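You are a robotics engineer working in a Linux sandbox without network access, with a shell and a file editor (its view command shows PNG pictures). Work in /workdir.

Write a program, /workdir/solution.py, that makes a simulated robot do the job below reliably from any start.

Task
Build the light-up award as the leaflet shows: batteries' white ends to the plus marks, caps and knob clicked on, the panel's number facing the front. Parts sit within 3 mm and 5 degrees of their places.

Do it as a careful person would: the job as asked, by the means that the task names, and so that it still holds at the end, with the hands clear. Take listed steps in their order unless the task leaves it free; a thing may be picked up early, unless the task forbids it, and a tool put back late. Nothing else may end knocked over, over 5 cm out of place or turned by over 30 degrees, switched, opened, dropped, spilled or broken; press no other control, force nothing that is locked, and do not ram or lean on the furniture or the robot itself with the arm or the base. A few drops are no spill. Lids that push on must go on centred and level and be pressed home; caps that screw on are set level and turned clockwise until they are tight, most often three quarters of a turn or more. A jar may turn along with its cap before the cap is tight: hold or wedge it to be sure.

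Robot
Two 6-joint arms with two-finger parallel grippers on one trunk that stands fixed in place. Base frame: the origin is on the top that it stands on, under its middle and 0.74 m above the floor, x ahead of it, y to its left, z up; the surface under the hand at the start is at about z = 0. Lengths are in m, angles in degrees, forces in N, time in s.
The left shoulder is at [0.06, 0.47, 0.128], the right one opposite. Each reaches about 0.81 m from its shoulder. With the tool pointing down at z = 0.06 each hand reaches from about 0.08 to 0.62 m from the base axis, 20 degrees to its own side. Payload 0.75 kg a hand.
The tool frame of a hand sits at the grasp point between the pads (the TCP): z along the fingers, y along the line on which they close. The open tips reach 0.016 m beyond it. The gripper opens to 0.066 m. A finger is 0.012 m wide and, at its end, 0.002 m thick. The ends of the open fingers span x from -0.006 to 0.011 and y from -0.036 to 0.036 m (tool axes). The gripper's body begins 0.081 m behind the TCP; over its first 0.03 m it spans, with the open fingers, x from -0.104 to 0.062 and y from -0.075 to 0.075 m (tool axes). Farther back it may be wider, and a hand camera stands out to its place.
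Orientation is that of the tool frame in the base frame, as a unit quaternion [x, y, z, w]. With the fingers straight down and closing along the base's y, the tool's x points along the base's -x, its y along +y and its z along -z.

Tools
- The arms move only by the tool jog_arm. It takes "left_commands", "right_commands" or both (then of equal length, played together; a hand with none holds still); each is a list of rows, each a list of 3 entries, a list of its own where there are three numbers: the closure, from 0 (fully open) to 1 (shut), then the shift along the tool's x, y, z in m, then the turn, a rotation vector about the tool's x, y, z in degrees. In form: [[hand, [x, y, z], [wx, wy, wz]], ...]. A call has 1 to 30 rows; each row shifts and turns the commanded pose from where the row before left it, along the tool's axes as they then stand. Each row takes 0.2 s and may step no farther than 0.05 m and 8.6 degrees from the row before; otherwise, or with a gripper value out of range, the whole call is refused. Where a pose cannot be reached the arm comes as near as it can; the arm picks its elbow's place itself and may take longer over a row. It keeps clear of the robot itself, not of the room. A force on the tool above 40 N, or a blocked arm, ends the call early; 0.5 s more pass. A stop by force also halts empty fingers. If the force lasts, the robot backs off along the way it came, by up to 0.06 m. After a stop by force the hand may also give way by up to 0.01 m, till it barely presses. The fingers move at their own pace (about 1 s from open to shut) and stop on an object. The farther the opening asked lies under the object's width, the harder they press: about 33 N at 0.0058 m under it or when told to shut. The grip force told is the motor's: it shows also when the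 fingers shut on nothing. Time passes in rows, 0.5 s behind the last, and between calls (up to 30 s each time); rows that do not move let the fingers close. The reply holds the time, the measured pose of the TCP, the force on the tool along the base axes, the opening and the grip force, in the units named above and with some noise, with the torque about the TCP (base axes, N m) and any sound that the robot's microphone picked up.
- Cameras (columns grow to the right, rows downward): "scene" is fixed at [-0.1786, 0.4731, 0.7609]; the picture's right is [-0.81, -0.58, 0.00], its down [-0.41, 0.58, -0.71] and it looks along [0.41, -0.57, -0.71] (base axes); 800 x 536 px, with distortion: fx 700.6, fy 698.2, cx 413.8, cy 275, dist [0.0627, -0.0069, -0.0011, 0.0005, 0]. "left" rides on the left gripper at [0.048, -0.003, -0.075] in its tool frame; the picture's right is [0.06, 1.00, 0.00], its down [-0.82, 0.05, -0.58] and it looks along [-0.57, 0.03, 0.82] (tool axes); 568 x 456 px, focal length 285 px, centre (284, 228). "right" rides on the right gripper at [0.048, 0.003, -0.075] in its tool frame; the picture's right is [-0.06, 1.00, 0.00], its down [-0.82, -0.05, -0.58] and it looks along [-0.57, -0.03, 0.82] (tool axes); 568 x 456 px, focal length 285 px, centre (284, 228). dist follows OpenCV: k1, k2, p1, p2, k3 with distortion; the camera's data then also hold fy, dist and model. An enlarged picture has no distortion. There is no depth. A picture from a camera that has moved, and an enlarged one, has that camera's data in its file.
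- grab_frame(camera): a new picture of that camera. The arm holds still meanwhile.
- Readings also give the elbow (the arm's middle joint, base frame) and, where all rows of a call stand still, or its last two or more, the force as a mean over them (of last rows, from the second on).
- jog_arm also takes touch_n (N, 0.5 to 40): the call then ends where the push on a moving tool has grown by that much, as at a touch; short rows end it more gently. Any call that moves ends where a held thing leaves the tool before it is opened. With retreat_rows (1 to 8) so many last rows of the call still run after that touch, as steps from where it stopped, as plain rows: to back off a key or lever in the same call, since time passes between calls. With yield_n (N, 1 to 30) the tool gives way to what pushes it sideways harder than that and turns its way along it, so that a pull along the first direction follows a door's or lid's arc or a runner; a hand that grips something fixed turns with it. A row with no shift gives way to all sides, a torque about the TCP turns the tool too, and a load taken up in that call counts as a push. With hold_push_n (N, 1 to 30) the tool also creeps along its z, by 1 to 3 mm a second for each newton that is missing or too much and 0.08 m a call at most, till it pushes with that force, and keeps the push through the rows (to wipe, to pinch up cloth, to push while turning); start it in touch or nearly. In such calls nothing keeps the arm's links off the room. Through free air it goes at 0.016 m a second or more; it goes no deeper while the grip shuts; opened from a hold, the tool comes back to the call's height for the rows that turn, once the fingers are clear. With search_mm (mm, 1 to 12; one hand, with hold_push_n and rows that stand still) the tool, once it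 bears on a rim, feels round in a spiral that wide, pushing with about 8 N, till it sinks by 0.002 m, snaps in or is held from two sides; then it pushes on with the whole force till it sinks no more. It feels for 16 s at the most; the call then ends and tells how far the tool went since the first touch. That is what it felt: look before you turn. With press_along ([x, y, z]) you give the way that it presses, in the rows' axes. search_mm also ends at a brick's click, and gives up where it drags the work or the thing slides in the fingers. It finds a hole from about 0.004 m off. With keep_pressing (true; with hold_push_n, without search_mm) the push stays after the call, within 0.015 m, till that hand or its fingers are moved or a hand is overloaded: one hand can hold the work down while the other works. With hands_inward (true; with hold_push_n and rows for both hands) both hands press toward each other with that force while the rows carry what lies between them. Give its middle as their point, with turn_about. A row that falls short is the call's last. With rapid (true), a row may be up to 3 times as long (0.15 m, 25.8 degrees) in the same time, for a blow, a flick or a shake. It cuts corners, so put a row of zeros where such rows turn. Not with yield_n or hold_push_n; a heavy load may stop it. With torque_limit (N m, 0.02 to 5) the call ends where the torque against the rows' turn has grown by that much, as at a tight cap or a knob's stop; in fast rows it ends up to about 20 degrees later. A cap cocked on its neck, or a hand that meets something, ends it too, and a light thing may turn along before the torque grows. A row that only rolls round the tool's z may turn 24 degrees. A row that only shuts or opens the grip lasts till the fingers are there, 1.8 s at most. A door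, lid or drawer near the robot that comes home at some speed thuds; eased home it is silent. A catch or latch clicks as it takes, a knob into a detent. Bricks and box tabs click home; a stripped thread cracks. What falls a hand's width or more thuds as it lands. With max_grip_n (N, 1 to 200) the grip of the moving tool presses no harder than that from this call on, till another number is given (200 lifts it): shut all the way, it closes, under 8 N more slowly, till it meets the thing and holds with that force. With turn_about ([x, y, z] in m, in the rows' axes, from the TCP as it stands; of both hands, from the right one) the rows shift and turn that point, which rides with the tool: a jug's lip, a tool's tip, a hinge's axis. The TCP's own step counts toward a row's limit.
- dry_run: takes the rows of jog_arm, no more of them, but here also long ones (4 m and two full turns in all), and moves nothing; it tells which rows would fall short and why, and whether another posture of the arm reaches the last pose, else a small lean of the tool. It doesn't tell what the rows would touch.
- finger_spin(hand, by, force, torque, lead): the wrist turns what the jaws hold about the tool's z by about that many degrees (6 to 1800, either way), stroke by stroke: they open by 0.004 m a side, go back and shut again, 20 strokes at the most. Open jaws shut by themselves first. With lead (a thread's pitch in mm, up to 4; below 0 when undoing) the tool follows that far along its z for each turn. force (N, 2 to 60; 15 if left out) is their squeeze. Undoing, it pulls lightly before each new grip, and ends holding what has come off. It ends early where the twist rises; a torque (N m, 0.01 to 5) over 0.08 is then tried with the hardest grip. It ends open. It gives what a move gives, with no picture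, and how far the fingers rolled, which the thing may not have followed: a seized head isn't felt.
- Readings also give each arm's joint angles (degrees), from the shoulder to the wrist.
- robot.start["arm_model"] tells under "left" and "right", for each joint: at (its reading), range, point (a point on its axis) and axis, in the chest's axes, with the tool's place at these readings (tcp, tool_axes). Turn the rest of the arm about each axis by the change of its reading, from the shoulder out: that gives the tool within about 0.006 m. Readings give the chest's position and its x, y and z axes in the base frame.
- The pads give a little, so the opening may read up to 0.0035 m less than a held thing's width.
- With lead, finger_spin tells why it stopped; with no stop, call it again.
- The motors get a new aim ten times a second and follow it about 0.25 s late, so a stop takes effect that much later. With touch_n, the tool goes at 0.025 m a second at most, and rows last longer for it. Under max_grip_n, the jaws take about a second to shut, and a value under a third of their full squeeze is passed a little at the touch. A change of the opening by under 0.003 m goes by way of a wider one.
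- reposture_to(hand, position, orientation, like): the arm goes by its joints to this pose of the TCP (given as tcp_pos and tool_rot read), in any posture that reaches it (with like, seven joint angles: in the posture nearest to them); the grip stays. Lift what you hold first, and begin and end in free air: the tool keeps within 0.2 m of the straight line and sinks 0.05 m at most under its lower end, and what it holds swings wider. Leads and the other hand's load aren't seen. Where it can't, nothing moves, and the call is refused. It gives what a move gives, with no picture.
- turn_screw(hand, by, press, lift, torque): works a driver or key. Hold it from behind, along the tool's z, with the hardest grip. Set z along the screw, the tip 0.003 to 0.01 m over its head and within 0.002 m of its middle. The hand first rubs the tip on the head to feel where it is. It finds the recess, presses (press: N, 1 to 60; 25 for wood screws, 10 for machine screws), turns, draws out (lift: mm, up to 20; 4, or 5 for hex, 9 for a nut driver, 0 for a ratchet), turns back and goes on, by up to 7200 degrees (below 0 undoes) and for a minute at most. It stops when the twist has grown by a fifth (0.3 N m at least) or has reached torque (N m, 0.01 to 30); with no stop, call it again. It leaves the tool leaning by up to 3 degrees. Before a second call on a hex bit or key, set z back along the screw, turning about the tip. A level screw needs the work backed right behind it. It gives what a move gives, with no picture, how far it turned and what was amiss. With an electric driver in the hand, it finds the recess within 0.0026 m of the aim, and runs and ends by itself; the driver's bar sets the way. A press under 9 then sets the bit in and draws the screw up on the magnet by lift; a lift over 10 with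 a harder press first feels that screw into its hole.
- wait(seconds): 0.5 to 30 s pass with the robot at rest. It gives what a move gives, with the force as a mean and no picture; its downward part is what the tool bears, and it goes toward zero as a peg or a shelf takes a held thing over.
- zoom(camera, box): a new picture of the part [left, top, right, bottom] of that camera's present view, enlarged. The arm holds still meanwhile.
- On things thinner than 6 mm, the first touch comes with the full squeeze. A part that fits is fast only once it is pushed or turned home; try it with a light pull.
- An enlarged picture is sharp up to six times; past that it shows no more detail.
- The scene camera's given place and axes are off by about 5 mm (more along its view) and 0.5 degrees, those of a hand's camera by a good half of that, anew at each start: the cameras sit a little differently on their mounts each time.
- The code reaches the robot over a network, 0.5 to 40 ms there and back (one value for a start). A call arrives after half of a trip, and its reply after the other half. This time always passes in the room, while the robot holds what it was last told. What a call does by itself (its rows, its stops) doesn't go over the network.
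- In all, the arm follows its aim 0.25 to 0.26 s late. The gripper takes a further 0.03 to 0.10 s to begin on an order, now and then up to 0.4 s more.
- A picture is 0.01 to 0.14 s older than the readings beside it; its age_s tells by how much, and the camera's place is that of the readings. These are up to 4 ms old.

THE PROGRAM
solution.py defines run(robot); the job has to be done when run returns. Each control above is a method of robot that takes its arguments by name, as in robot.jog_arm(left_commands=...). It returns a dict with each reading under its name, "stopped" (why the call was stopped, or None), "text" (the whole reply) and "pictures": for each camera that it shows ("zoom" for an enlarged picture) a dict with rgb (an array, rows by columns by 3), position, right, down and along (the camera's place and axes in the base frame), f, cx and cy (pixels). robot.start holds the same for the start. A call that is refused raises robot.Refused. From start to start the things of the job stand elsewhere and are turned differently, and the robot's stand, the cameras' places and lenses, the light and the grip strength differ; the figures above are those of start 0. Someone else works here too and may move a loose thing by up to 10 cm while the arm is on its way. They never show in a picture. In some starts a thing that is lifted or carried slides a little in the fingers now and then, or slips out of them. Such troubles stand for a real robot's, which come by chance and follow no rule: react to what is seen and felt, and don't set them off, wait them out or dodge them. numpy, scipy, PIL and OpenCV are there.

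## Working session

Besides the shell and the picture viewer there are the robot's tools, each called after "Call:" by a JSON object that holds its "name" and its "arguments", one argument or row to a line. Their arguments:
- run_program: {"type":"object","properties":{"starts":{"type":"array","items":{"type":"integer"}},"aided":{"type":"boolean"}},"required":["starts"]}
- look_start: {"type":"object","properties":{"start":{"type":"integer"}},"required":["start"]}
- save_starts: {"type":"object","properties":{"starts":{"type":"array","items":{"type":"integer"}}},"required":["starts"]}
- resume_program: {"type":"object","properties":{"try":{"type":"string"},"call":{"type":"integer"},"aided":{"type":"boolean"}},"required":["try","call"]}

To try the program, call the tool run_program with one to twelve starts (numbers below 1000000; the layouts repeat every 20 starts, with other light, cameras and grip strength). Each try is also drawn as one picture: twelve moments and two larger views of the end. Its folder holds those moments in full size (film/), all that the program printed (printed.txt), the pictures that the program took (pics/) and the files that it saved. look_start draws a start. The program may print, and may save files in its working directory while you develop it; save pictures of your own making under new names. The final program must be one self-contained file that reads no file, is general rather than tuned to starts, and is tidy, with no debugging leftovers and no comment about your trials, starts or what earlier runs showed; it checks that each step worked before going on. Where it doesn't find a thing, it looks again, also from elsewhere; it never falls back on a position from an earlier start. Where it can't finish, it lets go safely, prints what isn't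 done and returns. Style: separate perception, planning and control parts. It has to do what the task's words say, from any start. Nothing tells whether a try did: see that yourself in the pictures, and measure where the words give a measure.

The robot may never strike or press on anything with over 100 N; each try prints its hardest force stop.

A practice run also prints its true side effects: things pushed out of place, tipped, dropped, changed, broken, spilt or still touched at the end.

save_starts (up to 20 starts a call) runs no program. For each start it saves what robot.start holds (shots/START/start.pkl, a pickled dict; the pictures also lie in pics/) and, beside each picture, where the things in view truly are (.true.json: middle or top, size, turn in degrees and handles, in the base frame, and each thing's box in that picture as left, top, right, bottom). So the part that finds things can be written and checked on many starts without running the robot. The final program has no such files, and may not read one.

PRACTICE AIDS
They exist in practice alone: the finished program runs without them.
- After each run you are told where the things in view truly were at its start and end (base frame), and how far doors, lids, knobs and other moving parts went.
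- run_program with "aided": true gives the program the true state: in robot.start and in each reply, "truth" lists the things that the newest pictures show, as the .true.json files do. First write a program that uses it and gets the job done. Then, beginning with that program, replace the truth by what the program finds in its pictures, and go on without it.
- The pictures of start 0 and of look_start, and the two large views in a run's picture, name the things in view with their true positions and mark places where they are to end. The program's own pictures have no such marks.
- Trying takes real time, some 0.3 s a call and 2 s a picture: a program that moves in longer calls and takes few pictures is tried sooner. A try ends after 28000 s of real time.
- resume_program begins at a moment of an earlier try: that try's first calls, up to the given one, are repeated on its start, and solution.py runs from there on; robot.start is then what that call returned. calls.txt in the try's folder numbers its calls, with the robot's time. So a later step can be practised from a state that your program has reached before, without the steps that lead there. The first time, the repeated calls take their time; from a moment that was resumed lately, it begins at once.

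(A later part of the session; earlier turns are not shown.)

View /tmp/m.png

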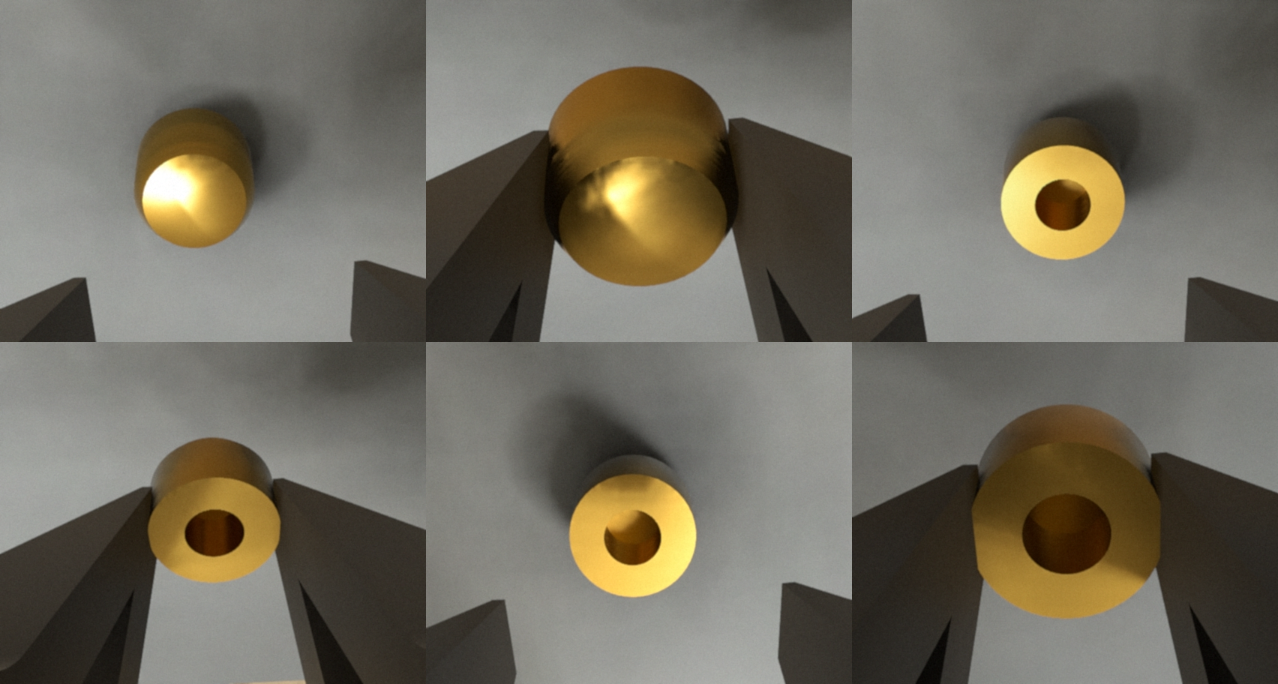

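```bash
cd /workdir/dev; ls; wc -l s??_*.py; cat mk.sh; cat s00_head.py
```

```text
P.pkl
ba.py
bm.py
bm2.py
dbg.py
e1.py
e2.py
e3.py
e4.py
e5.py
final.py
fits.pkl
fits2.pkl
kin0.py
ld.py
lg.sh
mk.sh
ok.py
old1
old2
p1.py
p2.py
p3.py
p4.py
p5.py
plot.py
probe2.py
probe3.py
probe_lib.py
rect.py
s00_head.py
s05_kin.py
s10_kit.py
s11_parts.py
s12_kinds.py
s20_fit.py
s22_find.py
s25_cal.py
s30_plan.py
s32_grasp.py
s40_hand.py
s50_crew.py
s55_gauge.py
s60_job.py
t1.py
t10.py
t11.py
t12.py
t13.py
t14.py
t15.py
t16.py
t17.py
t18.py
t19.py
t2.py
t20.py
t21.py
t22.py
t3.py
t30.py
t31.py
t32.py
t4.py
t40.py
t41.py
t42.py
t43.py
t44.py
t45.py
t5.py
t50.py
t51.py
t52.py
t6.py
t60.py
t61.py
t62.py
t7.py
t70.py
t71.py
t80.py
t81.py
t82.py
t83.py
t84.py
t85.py
t86.py
tb.py
   250 s00_head.py
    75 s05_kin.py
    69 s10_kit.py
   145 s11_parts.py
   150 s12_kinds.py
   246 s20_fit.py
   182 s22_find.py
    92 s25_cal.py
   155 s30_plan.py
    95 s32_grasp.py
   256 s40_hand.py
   170 s50_crew.py
   159 s55_gauge.py
   278 s60_job.py
  2322 total
#!/bin/bash
# ./mk.sh [final] | ./mk.sh [snap=path] [extra.py ...]
cd /workdir/dev
cat s[0-9][0-9]_*.py > final.py
if [ "$1" = final ]; then cp final.py ../solution.py; else
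  cat final.py dbg.py > ../solution.py
  for a in "$@"; do
    case $a in snap=*) echo "_SNAP='$(base64 -w0 /workdir/runs/${a#snap=})'" >> ../solution.py;; *) cat $a >> ../solution.py;; esac
  done
fi
cd .. && python -c "import solution" && wc -l dev/final.py; rm -rf __pycache__ log.txt
"""Builds the light-up award: LED bar, batteries, cover, caps, knob, panel.

The arms' readings are only roughly true, so every grasp and every insertion is steered by the hand's own camera,
in which 3-D edge models of the part and of its seat are fitted.

Sections: geometry, the kit and the hand (models), perception, planning, control, the job.
Units are metres and radians; the drawings of the parts are given in millimetres.
"""
import collections
import contextlib
import copy
import itertools
import math

import cv2
import numpy as np
from scipy.optimize import least_squares
from scipy.spatial import ConvexHull
from scipy.spatial.transform import Rotation

MM = 0.001
DEG = math.pi / 180


# ======================================================================================================================
# Geometry
# ======================================================================================================================

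X_AXIS, Y_AXIS, Z_AXIS = np.eye(3)


def turn(vector):
    """Rotation matrix of a rotation vector."""
    return cv2.Rodrigues(np.asarray(vector, float))[0]


def turn_vector(rotation):
    return Rotation.from_matrix(rotation).as_rotvec()


def rot_x(angle):
    return turn(X_AXIS * angle)


def rot_y(angle):
    return turn(Y_AXIS * angle)


def rot_z(angle):
    return turn(Z_AXIS * angle)


def pose(position=(0, 0, 0), rotation=None):
    result = np.eye(4)
    result[:3, 3] = position
    if rotation is not None:
        result[:3, :3] = rotation
    return result


def inverse(frame):
    return pose(-frame[:3, :3].T @ frame[:3, 3], frame[:3, :3].T)


def apply(frame, points):
    return np.asarray(points, float) @ frame[:3, :3].T + frame[:3, 3]


def shifted(frame, offset):
    """The frame moved by an offset given in its parent's axes."""
    return pose(frame[:3, 3] + offset, frame[:3, :3])


def raised(frame, height):
    return shifted(frame, Z_AXIS * height)


def stepped(frame, step):
    """The frame shifted and turned by six numbers, in its own axes."""
    return frame @ pose(step[:3], turn(step[3:]))


def step_between(first, second):
    between = inverse(first) @ second
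    return np.r_[between[:3, 3], turn_vector(between[:3, :3])]


def difference(first, second, point=(0, 0, 0)):
    """From one frame to another: the shift of a point that rides with them, and the turn, in the parent's axes."""
    return np.r_[apply(second, point) - apply(first, point), turn_vector(second[:3, :3] @ first[:3, :3].T)]


def blend(first, second, share):
    return stepped(first, step_between(first, second) * share)


def unit(vector):
    vector = np.asarray(vector, float)
    return vector / np.maximum(np.linalg.norm(vector, axis=-1, keepdims=True), 1e-12)


def heading(vector):
    return math.atan2(vector[1], vector[0])


def angle_between(first, second):
    return math.acos(np.clip(unit(first) @ unit(second), -1, 1))


def turn_onto(first, second):
    """The least rotation that takes one direction onto another."""
    return turn(unit(np.cross(first, second)) * angle_between(first, second))


def rectangle(x0, x1, y0, y1):
    return np.array([[x0, y0], [x1, y0], [x1, y1], [x0, y1]], float)


def circle(x, y, radius, sides=24):
    angles = np.arange(sides) * 2 * math.pi / sides
    return np.c_[x + radius * np.cos(angles), y + radius * np.sin(angles)]


def rounded(x0, x1, y0, y1, radius):
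    centres = rectangle(x0 + radius, x1 - radius, y0 + radius, y1 - radius)
    quarter = np.linspace(0, math.pi / 2, 6)
    return np.vstack([centre + radius * np.c_[np.cos(quarter + start), np.sin(quarter + start)]
                      for centre, start in zip(centres, np.array([2, 3, 0, 1]) * math.pi / 2)])


class Solid:
    """A convex body, kept as the planes that bound it."""

    def __init__(self, corners):
        self.corners = np.asarray(corners, float)
        planes = ConvexHull(self.corners).equations
        self.planes = planes[np.unique(planes.round(6), axis=0, return_index=True)[1]]

    def skin(self, spacing):
        """Points spread over the body's surface."""
        points = []
        for first, second, third in self.corners[ConvexHull(self.corners).simplices]:
            count = math.ceil(max(np.linalg.norm([second - first, third - first, third - second], axis=1)) / spacing)
            points += [first + (along * (second - first) + across * (third - first)) / count
                       for along in range(count + 1) for across in range(count + 1 - along)]
        points = np.array(points)
        return np.vstack([self.corners, points[np.unique((points / spacing).round(), axis=0, return_index=True)[1]]])

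    def ahead_of(self, place, depth):
        """The corners of that part of the placed body which lies beyond a depth along z."""
        corners = apply(place, self.corners)
        far, near = corners[corners[:, 2] > depth], corners[corners[:, 2] <= depth]
        cuts = far[:, None] + (near - far[:, None]) * (far[:, None, 2:] - depth) / (far[:, None, 2:] - near[:, 2:])
        return np.vstack([far, cuts.reshape(-1, 3)])

    def gap(self, points):
        """A lower bound of each point's distance from the body; negative inside it."""
        return (points @ self.planes[:, :3].T + self.planes[:, 3]).max(axis=-1)

    def hides(self, eye, points, margin):
        """Which points are hidden from the eye by the body grown by the margin."""
        at_eye = self.planes[:, :3] @ eye + self.planes[:, 3] - margin
        rate = (points - eye) @ self.planes[:, :3].T
        rate[np.abs(rate) < 1e-12] = 1e-12
        crossing = -at_eye / rate
        enters = np.where(rate < 0, crossing, 0).max(axis=1)
        leaves = np.where(rate > 0, crossing, 1).min(axis=1)
        return np.maximum(enters, 0) < np.minimum(leaves, 1)


class Shape:
    """A thing's drawing: the edges that pictures show of it, and the solids that hide them or are in the way."""

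    def __init__(self, spacing=2.0, see_through=False):
        self.spacing, self.see_through = spacing, see_through
        self.edges = np.zeros((0, 14))      # point, tangent, the two faces' normals, outline only, weight
        self.solids = []

    def edge(self, start, end, normals, outline_only=False, weight=1.0):
        start, end = np.asarray(start, float), np.asarray(end, float)
        length = np.linalg.norm(end - start)
        count = max(1, round(length / self.spacing))
        points = start + np.outer((np.arange(count) + 0.5) / count, end - start)
        rest = np.r_[unit(end - start), normals[0], normals[1], outline_only,
                     weight * min(1.0, length / count / self.spacing)]
        self.edges = np.vstack([self.edges, np.c_[points * MM, np.tile(rest, (count, 1))]])

    def ring(self, outline, z, facing=1, pocket=False, weight=1.0, frame=np.eye(3)):
        """The edge between a level face (facing up or down) and the wall along a counter-clockwise outline."""
        for start, end in zip(outline, np.roll(outline, -1, axis=0)):
            wall = unit([end[1] - start[1], start[0] - end[0], 0]) * (-1 if pocket else 1)
            self.edge(frame @ [*start, z], frame @ [*end, z], (frame @ wall, frame @ Z_AXIS * facing), weight=weight)

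    def uprights(self, outline, z0, z1, weight=1.0, frame=np.eye(3)):
        sides = np.roll(outline, -1, axis=0) - outline
        walls = unit(np.c_[sides[:, 1], -sides[:, 0], np.zeros(len(sides))]) @ frame.T
        for corner, before, after in zip(outline, np.roll(walls, 1, axis=0), walls):
            self.edge(frame @ [*corner, z0], frame @ [*corner, z1], (before, after), before @ after > 0.7, weight)

    def solid(self, outline, z0, z1, frame=np.eye(3)):
        self.solids.append(Solid([frame @ [x, y, z] * MM for x, y in outline for z in (z0, z1)]))

    def block(self, x0, x1, y0, y1, z0, z1):
        self.solid(rectangle(x0, x1, y0, y1), z0, z1)

    def prism(self, outline, z0, z1, weight=1.0, foot=1.0, frame=np.eye(3)):
        self.ring(outline, z1, weight=weight, frame=frame)
        if foot:
            self.ring(outline, z0, facing=-1, weight=weight * foot, frame=frame)
        self.uprights(outline, z0, z1, weight, frame)
        self.solid(outline, z0, z1, frame)

    def lathe(self, profile, sharp, weights=None, frame=np.eye(3), sides=32):
        """A convex body of revolution from (radius, z) pairs, bottom first; sharp lists those that show as a crease."""
        profile = np.array(profile, float)
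        slopes = np.diff(np.vstack([[0, profile[0, 1]], profile, [0, profile[-1, 1]]]), axis=0)
        weights = np.ones(len(profile)) if weights is None else weights

        def spun(angle, radius, z):
            return frame @ [radius * math.cos(angle), radius * math.sin(angle), z]

        def normal(angle, index):
            return unit(spun(angle, slopes[index, 1], -slopes[index, 0]))

        step = 2 * math.pi / sides
        for angle, (index, point) in itertools.product(np.arange(sides) * step, enumerate(profile)):
            self.edge(spun(angle, *point), spun(angle + step, *point),
                      (normal(angle + step / 2, index), normal(angle + step / 2, index + 1)),
                      index not in sharp, weights[index])
            if index:
                self.edge(spun(angle, *profile[index - 1]), spun(angle, *point),
                          (normal(angle - step / 2, index), normal(angle + step / 2, index)), True, weights[index - 1])
        self.solids.append(Solid([spun(angle, *point) * MM for angle in np.arange(12) * math.pi / 6
                                  for point in profile]))

    def corners(self):
        return np.vstack([solid.corners for solid in self.solids])

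    def skin(self, spacing):
        return np.vstack([solid.skin(spacing) for solid in self.solids])

    def seen_edges(self, eye):
        """The rows of the edges that show from a point in the shape's own frame."""
        to_eye = eye - self.edges[:, :3]
        first = (to_eye * self.edges[:, 6:9]).sum(axis=1) > 0
        second = (to_eye * self.edges[:, 9:12]).sum(axis=1) > 0
        edges = self.edges[np.where(self.edges[:, 12] > 0, first != second, first | second | self.see_through)]
        for solid in () if self.see_through else self.solids:
            edges = edges[~solid.hides(eye, edges[:, :3], -0.15 * MM)]
        return edges
```

```bash
cd /workdir/dev; cat s10_kit.py s11_parts.py s12_kinds.py
```

```text
# ======================================================================================================================
# The kit and the hand, drawn in millimetres
# The base's frame stands under its middle: x to the back, y to the left, z up.
# ======================================================================================================================

BOARD_TOP = 0.015
RIM, FLOOR = 28, 6
POSTS = ((18, 81), (18, -81))
SHAFT = (-28, -81)
PINS = ((POSTS[0], 3.95, 43.7), (POSTS[1], 3.95, 43.7), (SHAFT, 2.97, 44.7))       # centre, radius, top
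BOARD = (-140, 180, -420, 420)
BRINK = 12      # the middle of a thing that lies on the table is farther from the board than this
LED_PITCH, LED_LEVEL = 14, 15.9
STAND_DEPTH = 22
LEAFLET_LEAN = 27 * DEG
UPRIGHT_FACE = np.array([[0, 0, -1], [-1, 0, 0], [0, 1, 0]], float)     # seen from the front: right, up, hither


def draw_pin(shape, centre, radius, top, foot, foot_weight=1.0):
    shape.ring(circle(*centre, radius - 0.85, 16), top, weight=2)
    shape.ring(circle(*centre, radius, 16), foot, facing=-1, weight=foot_weight)
    shape.uprights(circle(*centre, radius), foot, top - 0.8)
    shape.solid(circle(*centre, radius, 8), foot, top - 0.8)
    return shape


def draw_base():
    shape, top = Shape(2.5), RIM - 0.5
    outline, cavity = rounded(-50.9, 50.9, -94.9, 94.9, 8), rounded(-41.1, 41.1, -68.1, 68.1, 4)
    shape.ring(outline, top)
    shape.ring(outline, 0, facing=-1, weight=0.5)
    shape.uprights(outline, 0, top)
    shape.ring(cavity, top, pocket=True)
    shape.ring(cavity, FLOOR, pocket=True, weight=0.5)
    shape.solid(rectangle(-45, 45, -90, 90), 0, FLOOR)
    for pin in PINS:
        draw_pin(shape, *pin, foot=top)
    cross = np.vstack([np.array([(1.4, 1.4), (1.4, 5), (-1.4, 5)]) @ rot_z(-quarter * math.pi / 2)[:2, :2]
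                       for quarter in range(4)])
    bracket = np.array([(11.8, 48.1), (11.8, 66.8), (-11.8, 66.8), (-11.8, 48.1), (-7.9, 48.1), (-7.9, 60.9),
                        (7.9, 60.9), (7.9, 48.1)])
    for side in (-1, 1):
        shape.solid(rectangle(41.1 * side, 50.9 * side, -88, 88), 0, top)
        end = rounded(-50.9, 50.9, *sorted((68.1 * side, 94.9 * side)), 8)
        shape.solid(end[[0, 5, 6, 11, 12, 17, 18, 23]], 0, top)
        shape.solid(rectangle(-50.9, 50.9, 68.1 * side, 80 * side), 0, top)
        bay = 27.5 * side
        shape.ring(rectangle(-1.4, 1.4, bay + 10, bay + 20), FLOOR, weight=2)
        shape.ring(cross + [0, bay - 15], FLOOR, weight=2)
        shape.ring(bracket * side + [18, 0], 12.5)
        shape.ring(bracket * side + [18, 0], FLOOR, facing=-1, weight=0.5)
        shape.solid(rectangle(6.2, 29.8, 60.9 * side, 66.8 * side), FLOOR, 12.5)
        for x in (6.2, 25.9):
            shape.solid(rectangle(x, x + 3.9, 48.1 * side, 66.8 * side), FLOOR, 12.5)
        for y in (bay - 17, bay + 17):
            shape.prism(rectangle(-25.1, -10.9, y - 2.9, y + 2.9), FLOOR, 9.6, weight=0.5, foot=0)
            for x in (-28.55, -10.25):
                shape.prism(rectangle(x, x + 2.8, y - 2.9, y + 2.9), FLOOR, 17.2, foot=0.5)
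        shape.prism(rectangle(*sorted((52.4 * side, 61.9 * side)), -71.1, 71.1), 0, 9, weight=0.15)
        shape.prism(rectangle(-38, 38, *sorted((96.4 * side, 105.9 * side))), 0, 9, weight=0.15)
    for y in (-55, 0, 55):
        shape.prism(rectangle(-22.9, -13.1, y - 1, y + 1), FLOOR, 20.4, foot=0)
    return shape


BASE = draw_base()
PIN_SHAPES = [draw_pin(Shape(0.6), *pin, foot=36, foot_weight=0) for pin in PINS]       # what sticks out of the cover


def draw_bar():
    shape = Shape(2)
    shape.prism(rectangle(-6.8, 6.8, -59.8, 59.8), 0.6, 13.4, weight=0.6, foot=0.5)
    shape.prism(rectangle(-6.1, 6.1, -58.8, 58.8), 13.4, 15.85, weight=0.6, foot=0)
    for y in np.arange(-3.5, 4) * LED_PITCH:
        shape.ring(rectangle(-2, 2, y - 2, y + 2), LED_LEVEL, weight=1.5)
    return shape


def draw_rod():
    """The bar's outline, whichever way up it lies."""
    shape = Shape(2)
    shape.prism(rectangle(-7.3, 7.3, -59.8, 59.8), 0.3, 14.8, foot=0.5)
    return shape


def draw_battery():
    """Its white end, with the nub, points toward -y."""
    shape, lying = Shape(1.2), rot_x(math.pi / 2)
    shape.lathe([(6.7, -25.25), (7.2, -24.75), (7.25, 8.6), (7.25, 23.25), (6.75, 23.75)], (0, 2, 4), frame=lying)
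    shape.lathe([(2.7, 23.75), (2.7, 25.25)], (1,), weights=(0.5, 0.5), frame=lying, sides=12)
    return shape


def draw_cover():
    shape = Shape(2.5)
    shape.prism(rounded(-50.95, 50.95, -94.9, 94.9, 8), 0.4, 7.95)
    shape.prism(rounded(6.1, 29.9, -59.9, 59.9, 4), 7.95, 21.9, foot=0.5)
    shape.ring(rectangle(14.44, 21.56, -50.85, 50.85), 21.9, pocket=True, weight=1.5)
    for centre, radius in ((POSTS[0], 4.8), (POSTS[1], 4.8), (SHAFT, 4.2)):
        shape.ring(circle(*centre, radius, 16), 7.95, pocket=True, weight=2)
    return shape


def draw_cap():
    shape = Shape(1)
    shape.lathe([(9.52, 0), (9.52, 10), (8.06, 12.85)], sharp=(0, 2))
    return shape


def draw_knob():
    shape = Shape(1)
    shape.lathe([(11.35, 0), (11.35, 14.5), (10.08, 16.2)], sharp=(0, 2), weights=(0.5, 0.5, 1.5))
    return shape


def draw_panel():
    shape, face = Shape(3, see_through=True), UPRIGHT_FACE
    shape.prism(np.vstack([[(-50, 0), (50, 0)], circle(0, 84, 50, 48)[:25]]), -2.95, 2.95, frame=face)
    star = np.where(np.arange(10)[:, None] % 2, circle(0, 0, 10.8, 10), circle(0, 0, 27, 10))
    shape.ring(star @ rot_z(-math.pi / 2)[:2, :2] + [0, 95.7], 3.1, frame=face)
    shape.ring(rectangle(-36.2, 36.2, 35.5, 38.3), 3.1, frame=face)
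    return shape


def draw_stand():
    shape = Shape(2.5)
    shape.prism(rectangle(-14, 14, -60, 60), 0, STAND_DEPTH)
    shape.ring(rectangle(-4, 4, -52.2, 52.2), STAND_DEPTH, pocket=True)
    return shape


def draw_leaflet():
    """Its frame stands under the middle of its lower edge; it leans back on a strut."""
    shape, face = Shape(8), rot_y(LEAFLET_LEAN) @ UPRIGHT_FACE
    shape.prism(rectangle(-210, 210, 0, 297), -1, 0, frame=face)
    top = face @ [0, 297, 0]
    shape.solids = [Solid(np.array([(x, y, z) for y in (-210, 210) for x, z in ((0.5, 0), top[::2], (195, 0))]) * MM)]
    return shape


def draw_table():
    shape = Shape()
    shape.block(-1000, 1500, -1500, 1500, -100, 0)
    return shape


def draw_trunk():
    """The robot's mast and the feet of its arms."""
    shape = Shape()
    shape.solid(circle(0, 0, 60, 8), 0, 80)
    shape.solid(circle(0, 0, 42, 8), 0, 1000)
    for y in (-470, 470):
        shape.solid(circle(60, y, 108, 8), 0, 22)
        shape.solid(circle(60, y, 70, 8), 0, 170)
    return shape


def draw_board():
    """The board with its rails and pegs, in the base's frame."""
    shape = Shape()
    shape.block(*BOARD, -15, 0)
    for y in (-190, -300):
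        shape.block(34, 116, y - 5, y + 5, 0, 8)
    for x, y in itertools.product((-23, -39, -73, -89), (183, 217)):
        shape.block(x - 2, x + 2, y - 3.5, y + 3.5, 0, 4)
    return shape


def draw_finger(side):
    """A finger in the tool's frame, with the jaws shut."""
    shape = Shape(1)
    tip = np.array([(-1.8, 0, 16.5), (8.5, 0, 16.5), (8.5, 1.9, 16.5), (-1.8, 1.9, 16.5)]) * [1, side, 1]
    root = np.array([(-17, 3.4, -58), (28, 3.4, -58), (28, 22.5, -58), (-17, 22.5, -58)]) * [1, side, 1]
    inward, toward_camera = -Y_AXIS * side, unit([1, 0, 0.26])
    shape.edge(tip[0], tip[1], (inward, Z_AXIS), weight=2)
    shape.edge(tip[1], tip[2], (toward_camera, Z_AXIS), weight=4)
    shape.edge(tip[0], tip[0] + 0.4 * (root[0] - tip[0]), (inward, -X_AXIS))
    shape.edge(tip[2], tip[2] + 0.3 * (root[2] - tip[2]), (toward_camera, -inward))
    shape.solids.append(Solid(np.vstack([tip, root]) * MM))
    knuckle = np.array([(-18, -81), (22, -81), (29, -54), (29, -48), (25, -42), (-13, -42)])
    shape.solids.append(Solid(np.array([(x, y * side, z) for x, z in knuckle for y in (4, 28)]) * MM))
    shape.block(-22, 22, 4 * side, 42 * side, -81, -66)
    return shape


def draw_hand():
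    """The gripper's body and its two camera housings, in the tool's frame."""
    shape = Shape()
    shape.block(-30, 32, -75, 75, -112, -81)
    shape.block(30, 64, -14, 14, -115, -78)
    shape.block(-115, -55, -24, 24, -145, -88)
    shape.block(-60, 35, -32, 32, -150, -100)
    shape.block(-35, 35, -35, 35, -235, -150)
    return shape


def draw_link():
    """An upper arm or a forearm, along z."""
    shape = Shape()
    shape.block(-42, 42, -45, 45, -30, 320)
    return shape


TABLE, TRUNK, BOARD_SHAPE, HAND, LINK = draw_table(), draw_trunk(), draw_board(), draw_hand(), draw_link()
FINGERS = {side: draw_finger(side) for side in (-1, 1)}
FINGERTIPS = np.array([3.4, 0, 16.5]) * MM       # midway between the fingers' ends
FULL_OPENING = 0.066
DOWN = rot_y(math.pi)


def fingers_at(tool, opening):
    return [(finger, tool @ pose([0, side * opening / 2, 0])) for side, finger in FINGERS.items()]


def at(x=0, y=0, z=0, rotation=None):
    return pose(np.array([x, y, z]) * MM, rotation)


class Kind:
    """A kind of thing: its drawing, its look from above as (paint, outline) patches, the yaws at which that look is
    sought, and the poses in which the thing rests on the ground under it."""

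    def __init__(self, name, shape, patches, yaws, rests):
        self.name, self.shape, self.patches, self.rests = name, shape, patches, rests
        self.yaws = np.array(yaws) * DEG
        corners = shape.corners()
        self.middle, self.size = (corners.min(axis=0) + corners.max(axis=0)) / 2, np.ptp(corners, axis=0)
        self.radius = np.linalg.norm(corners - self.middle, axis=1).max()

    def overlaps(self, place, others):
        """Whether the middle of such a thing lies within the outline of one at any of some other places."""
        apart = [np.abs(apply(inverse(other) @ place, self.middle) - self.middle) for other in others]
        return any((offset < self.size / 2 + 2 * MM)[:2].all() for offset in apart)


class Part(Kind):
    """A kind of part of the kit.

    twins: the turns that leave the part as it is; seats: where it belongs, in the base's frame; lead_in: how far above
    its seat it first meets it; play: how far off it still goes in there, along x and y (mm) and about x, y and z
    (degrees); push: the force that sends it home; clicks: whether it is heard to snap in."""

    def __init__(self, *look, grips, twins, seats, lead_in, play, push, clicks=False):
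        super().__init__(*look)
        self.grips = sorted(grips, key=lambda grip: grip.cost)
        self.twins, self.seats, self.lead_in = twins, seats, lead_in * MM
        self.play, self.push, self.clicks = play, push, clicks
        self.skin = self.shape.skin(8 * MM)
        self.foot, self.top = (np.r_[self.middle[:2], end(self.skin[:, 2])] for end in (min, max))


# The tool's pose in the part's frame as the jaws close, and once the part lies flat against them; the part's width
# there; the openings for taking it and for letting it go; and how much the grip is to be avoided.
Grip = collections.namedtuple('Grip', 'closing holding width taking leaving cost')


def pinches(width, depth, along=0, centre=(0, 0), yaw=90, gap=14, cost=0.0, leans=(0,)):
    """Grips from above with the fingertips at a depth and some way toward the camera. They are tilted about the line on
    which the jaws close; leaning them sideways as well makes for a shallower grip."""
    grips = []
    for side, lean, tilt in itertools.product((0, 180), leans, (0, -10, 10, -20, 20, -28, 28, -35, 35, -42, 42)):
        height = depth + 5 * abs(math.sin(tilt * DEG)) + 0.42 * (width + gap) * abs(math.sin(lean * DEG))
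        tips = at(*centre, height, rot_z((yaw + side) * DEG) @ DOWN)
        tools = [tips @ at(along, rotation=rot_x(angle * DEG) @ rot_y(tilt * DEG)) @ pose(-FINGERTIPS)
                 for angle in (lean, 0)]
        grips.append(Grip(*tools, width * MM, (width + gap) * MM, (width + 0.6 * gap) * MM,
                          cost + (tilt / 20) ** 2 + abs(lean) / 2.5))
    return grips


AS_IT_IS, HALF_TURN = at(), at(rotation=rot_z(math.pi))
ANY_YAW = [at(rotation=rot_z(yaw * DEG)) for yaw in range(0, 360, 15)]
BAR_ON_ITS_SIDE, BAR_UPSIDE_DOWN = at(-8, 0, 7, rot_y(90 * DEG)), at(0, 0, 16, rot_y(180 * DEG))

BASE_KIND = Kind('base', BASE, [('walnut', rectangle(-51, 51, -95, 95))], range(0, 180, 5), [AS_IT_IS, HALF_TURN])
LEAFLET = Kind('leaflet', draw_leaflet(), [('paper', rectangle(4, 14, -210, 210))], range(-30, 31, 2), [AS_IT_IS])
STAND = Kind('stand', draw_stand(), [('pine', rectangle(-14, 14, -60, 60))], range(0, 180, 10), [AS_IT_IS])
ROD = Kind('LED bar', draw_rod(), [('white', rectangle(-7, 7, -60, 60))], range(0, 180, 6), [AS_IT_IS])
BAR = Part('LED bar', draw_bar(), [], [0], [AS_IT_IS],
           grips=pinches(14, 4, 12) + pinches(14, 4, 32, cost=0.5) + pinches(14, 4, -25, cost=2)
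           + pinches(14, 4, 48, cost=2) + pinches(14, 3, 12, leans=(-12, 12, -22, 22)),
           twins=[AS_IT_IS, HALF_TURN], seats=[at(18, 0, FLOOR)], lead_in=6.5, play=(1, 1, 3, 5, 1), push=10)
BATTERY = Part('battery', draw_battery(), [('teal', rectangle(-7, 7, -9, 25)), ('white', rectangle(-7, 7, -24, -9))],
               range(0, 360, 12), [at(z=7.25)],
               grips=pinches(14.5, -4.5) + pinches(50.5, -4.5, yaw=0, cost=1) + pinches(14.5, -4.5, 15, cost=1)
               + pinches(14.5, -4.5, -15, cost=1) + pinches(14.5, -5, leans=(-12, 12))
               + pinches(14.5, -5, 15, cost=1, leans=(-12, 12)) + pinches(14.5, -5, -15, cost=1, leans=(-12, 12)),
               twins=[AS_IT_IS], seats=[at(-18, 27.5, 17.25), at(-18, -27.5, 17.25)], lead_in=10.5,
               play=(1, 1.1, 5, 6, 3), push=14, clicks=True)
COVER = Part('cover', draw_cover(), [('pine', rectangle(-51, 51, -95, 95))], range(0, 180, 5),
             [at(z=6), at(z=6) @ HALF_TURN],
             grips=pinches(24, 10.5, centre=(18, 0)), twins=[AS_IT_IS], seats=[at(z=RIM)], lead_in=16,
             play=(1, 1, 3, 4, 0.7), push=12)
CAP = Part('cap', draw_cap(), [('brass', circle(0, 0, 9.5))], [0], [AS_IT_IS],
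           grips=pinches(19, 3.5), twins=ANY_YAW, seats=[at(*post, 36) for post in POSTS], lead_in=8,
           play=(0.7, 0.7, 5, 5, 15), push=18, clicks=True)
KNOB = Part('knob', draw_knob(), [('dark', circle(0, 0, 11.4))], [0], [AS_IT_IS],
            grips=pinches(22.8, 5), twins=ANY_YAW, seats=[at(*SHAFT, 36)], lead_in=9,
            play=(0.7, 0.7, 5, 5, 15), push=18, clicks=True)
PANEL = Part('panel', draw_panel(), [], [0], [AS_IT_IS],
             grips=pinches(6, 85, gap=30), twins=[AS_IT_IS], seats=[at(18, 0, 22)], lead_in=28,
             play=(0.55, 0.85, 4, 4, 0.7), push=7)
ORDER = (BAR, BATTERY, COVER, CAP, KNOB, PANEL)
SOUGHT_AS = {BAR: ROD, PANEL: STAND}


class Thing:
    """Something on the table: its place, whether that is sure, and its seat in the base's frame once it is built in."""

    def __init__(self, kind):
        self.kind, self.place, self.sure, self.seat = kind, None, False, None


class Bench:
    """All that is known of the table."""

    def __init__(self):
        self.base, self.leaflet, self.stand = Thing(BASE_KIND), Thing(LEAFLET), Thing(STAND)
        self.parts = [Thing(kind) for kind in ORDER for _ in kind.seats]
        self.casts = {}

    def of_kind(self, kind):
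        return [thing for thing in self.parts if thing.kind is kind]

    def open_seats(self):
        """The kind and the number of each seat that is still empty, in the leaflet's order."""
        filled = [thing.seat[:3, 3] for thing in self.parts if thing.seat is not None]
        return [(kind, index) for kind in ORDER for index, seat in enumerate(kind.seats)
                if not any(np.allclose(seat[:3, 3], position, atol=1 * MM) for position in filled)]

    @property
    def covered(self):
        return self.of_kind(COVER)[0].seat is not None

    def placed(self, but=()):
        """The shapes of all known things, each with its pose."""
        return [(thing.kind.shape, thing.place) for thing in [self.base, self.leaflet, self.stand] + self.parts
                if thing.place is not None and thing not in but]

    def solids(self, but=()):
        board = [] if self.base.place is None else [(BOARD_SHAPE, self.base.place)]
        return [(TABLE, AS_IT_IS), (TRUNK, AS_IT_IS)] + board + self.placed(but)

    def screens(self):
        """What is left out of the pictures when things are sought."""
        return [(TRUNK, AS_IT_IS)] + ([] if self.leaflet.place is None else [(LEAFLET.shape, self.leaflet.place)])

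    def ground(self, flat):
        """The height of the table, the board or the base at each point."""
        if self.base.place is None:
            return np.full(flat.shape[:-1], BOARD_TOP)
        x, y = np.moveaxis((flat - self.base.place[:2, 3]) @ self.base.place[:2, :2], -1, 0) / MM
        on_board = (x > BOARD[0] - BRINK) & (x < BOARD[1] + BRINK) & (y > BOARD[2] - BRINK) & (y < BOARD[3] + BRINK)
        on_base = (np.abs(x) < 51) & (np.abs(y) < 95)
        return BOARD_TOP * on_board + (RIM + 8 if self.covered else 2 * FLOOR) * MM * on_base

    def grounded(self, kind, place):
        """A roughly measured pose, set level on the ground; the cover may lean on a rail and is left as it is."""
        if kind is COVER:
            return place
        ground = self.ground(place[:2, 3]) if kind is not LEAFLET else 0.0
        return pose([*place[:2, 3], ground], rot_z(heading(place[:3, 1]) - math.pi / 2)) @ kind.rests[0]
```

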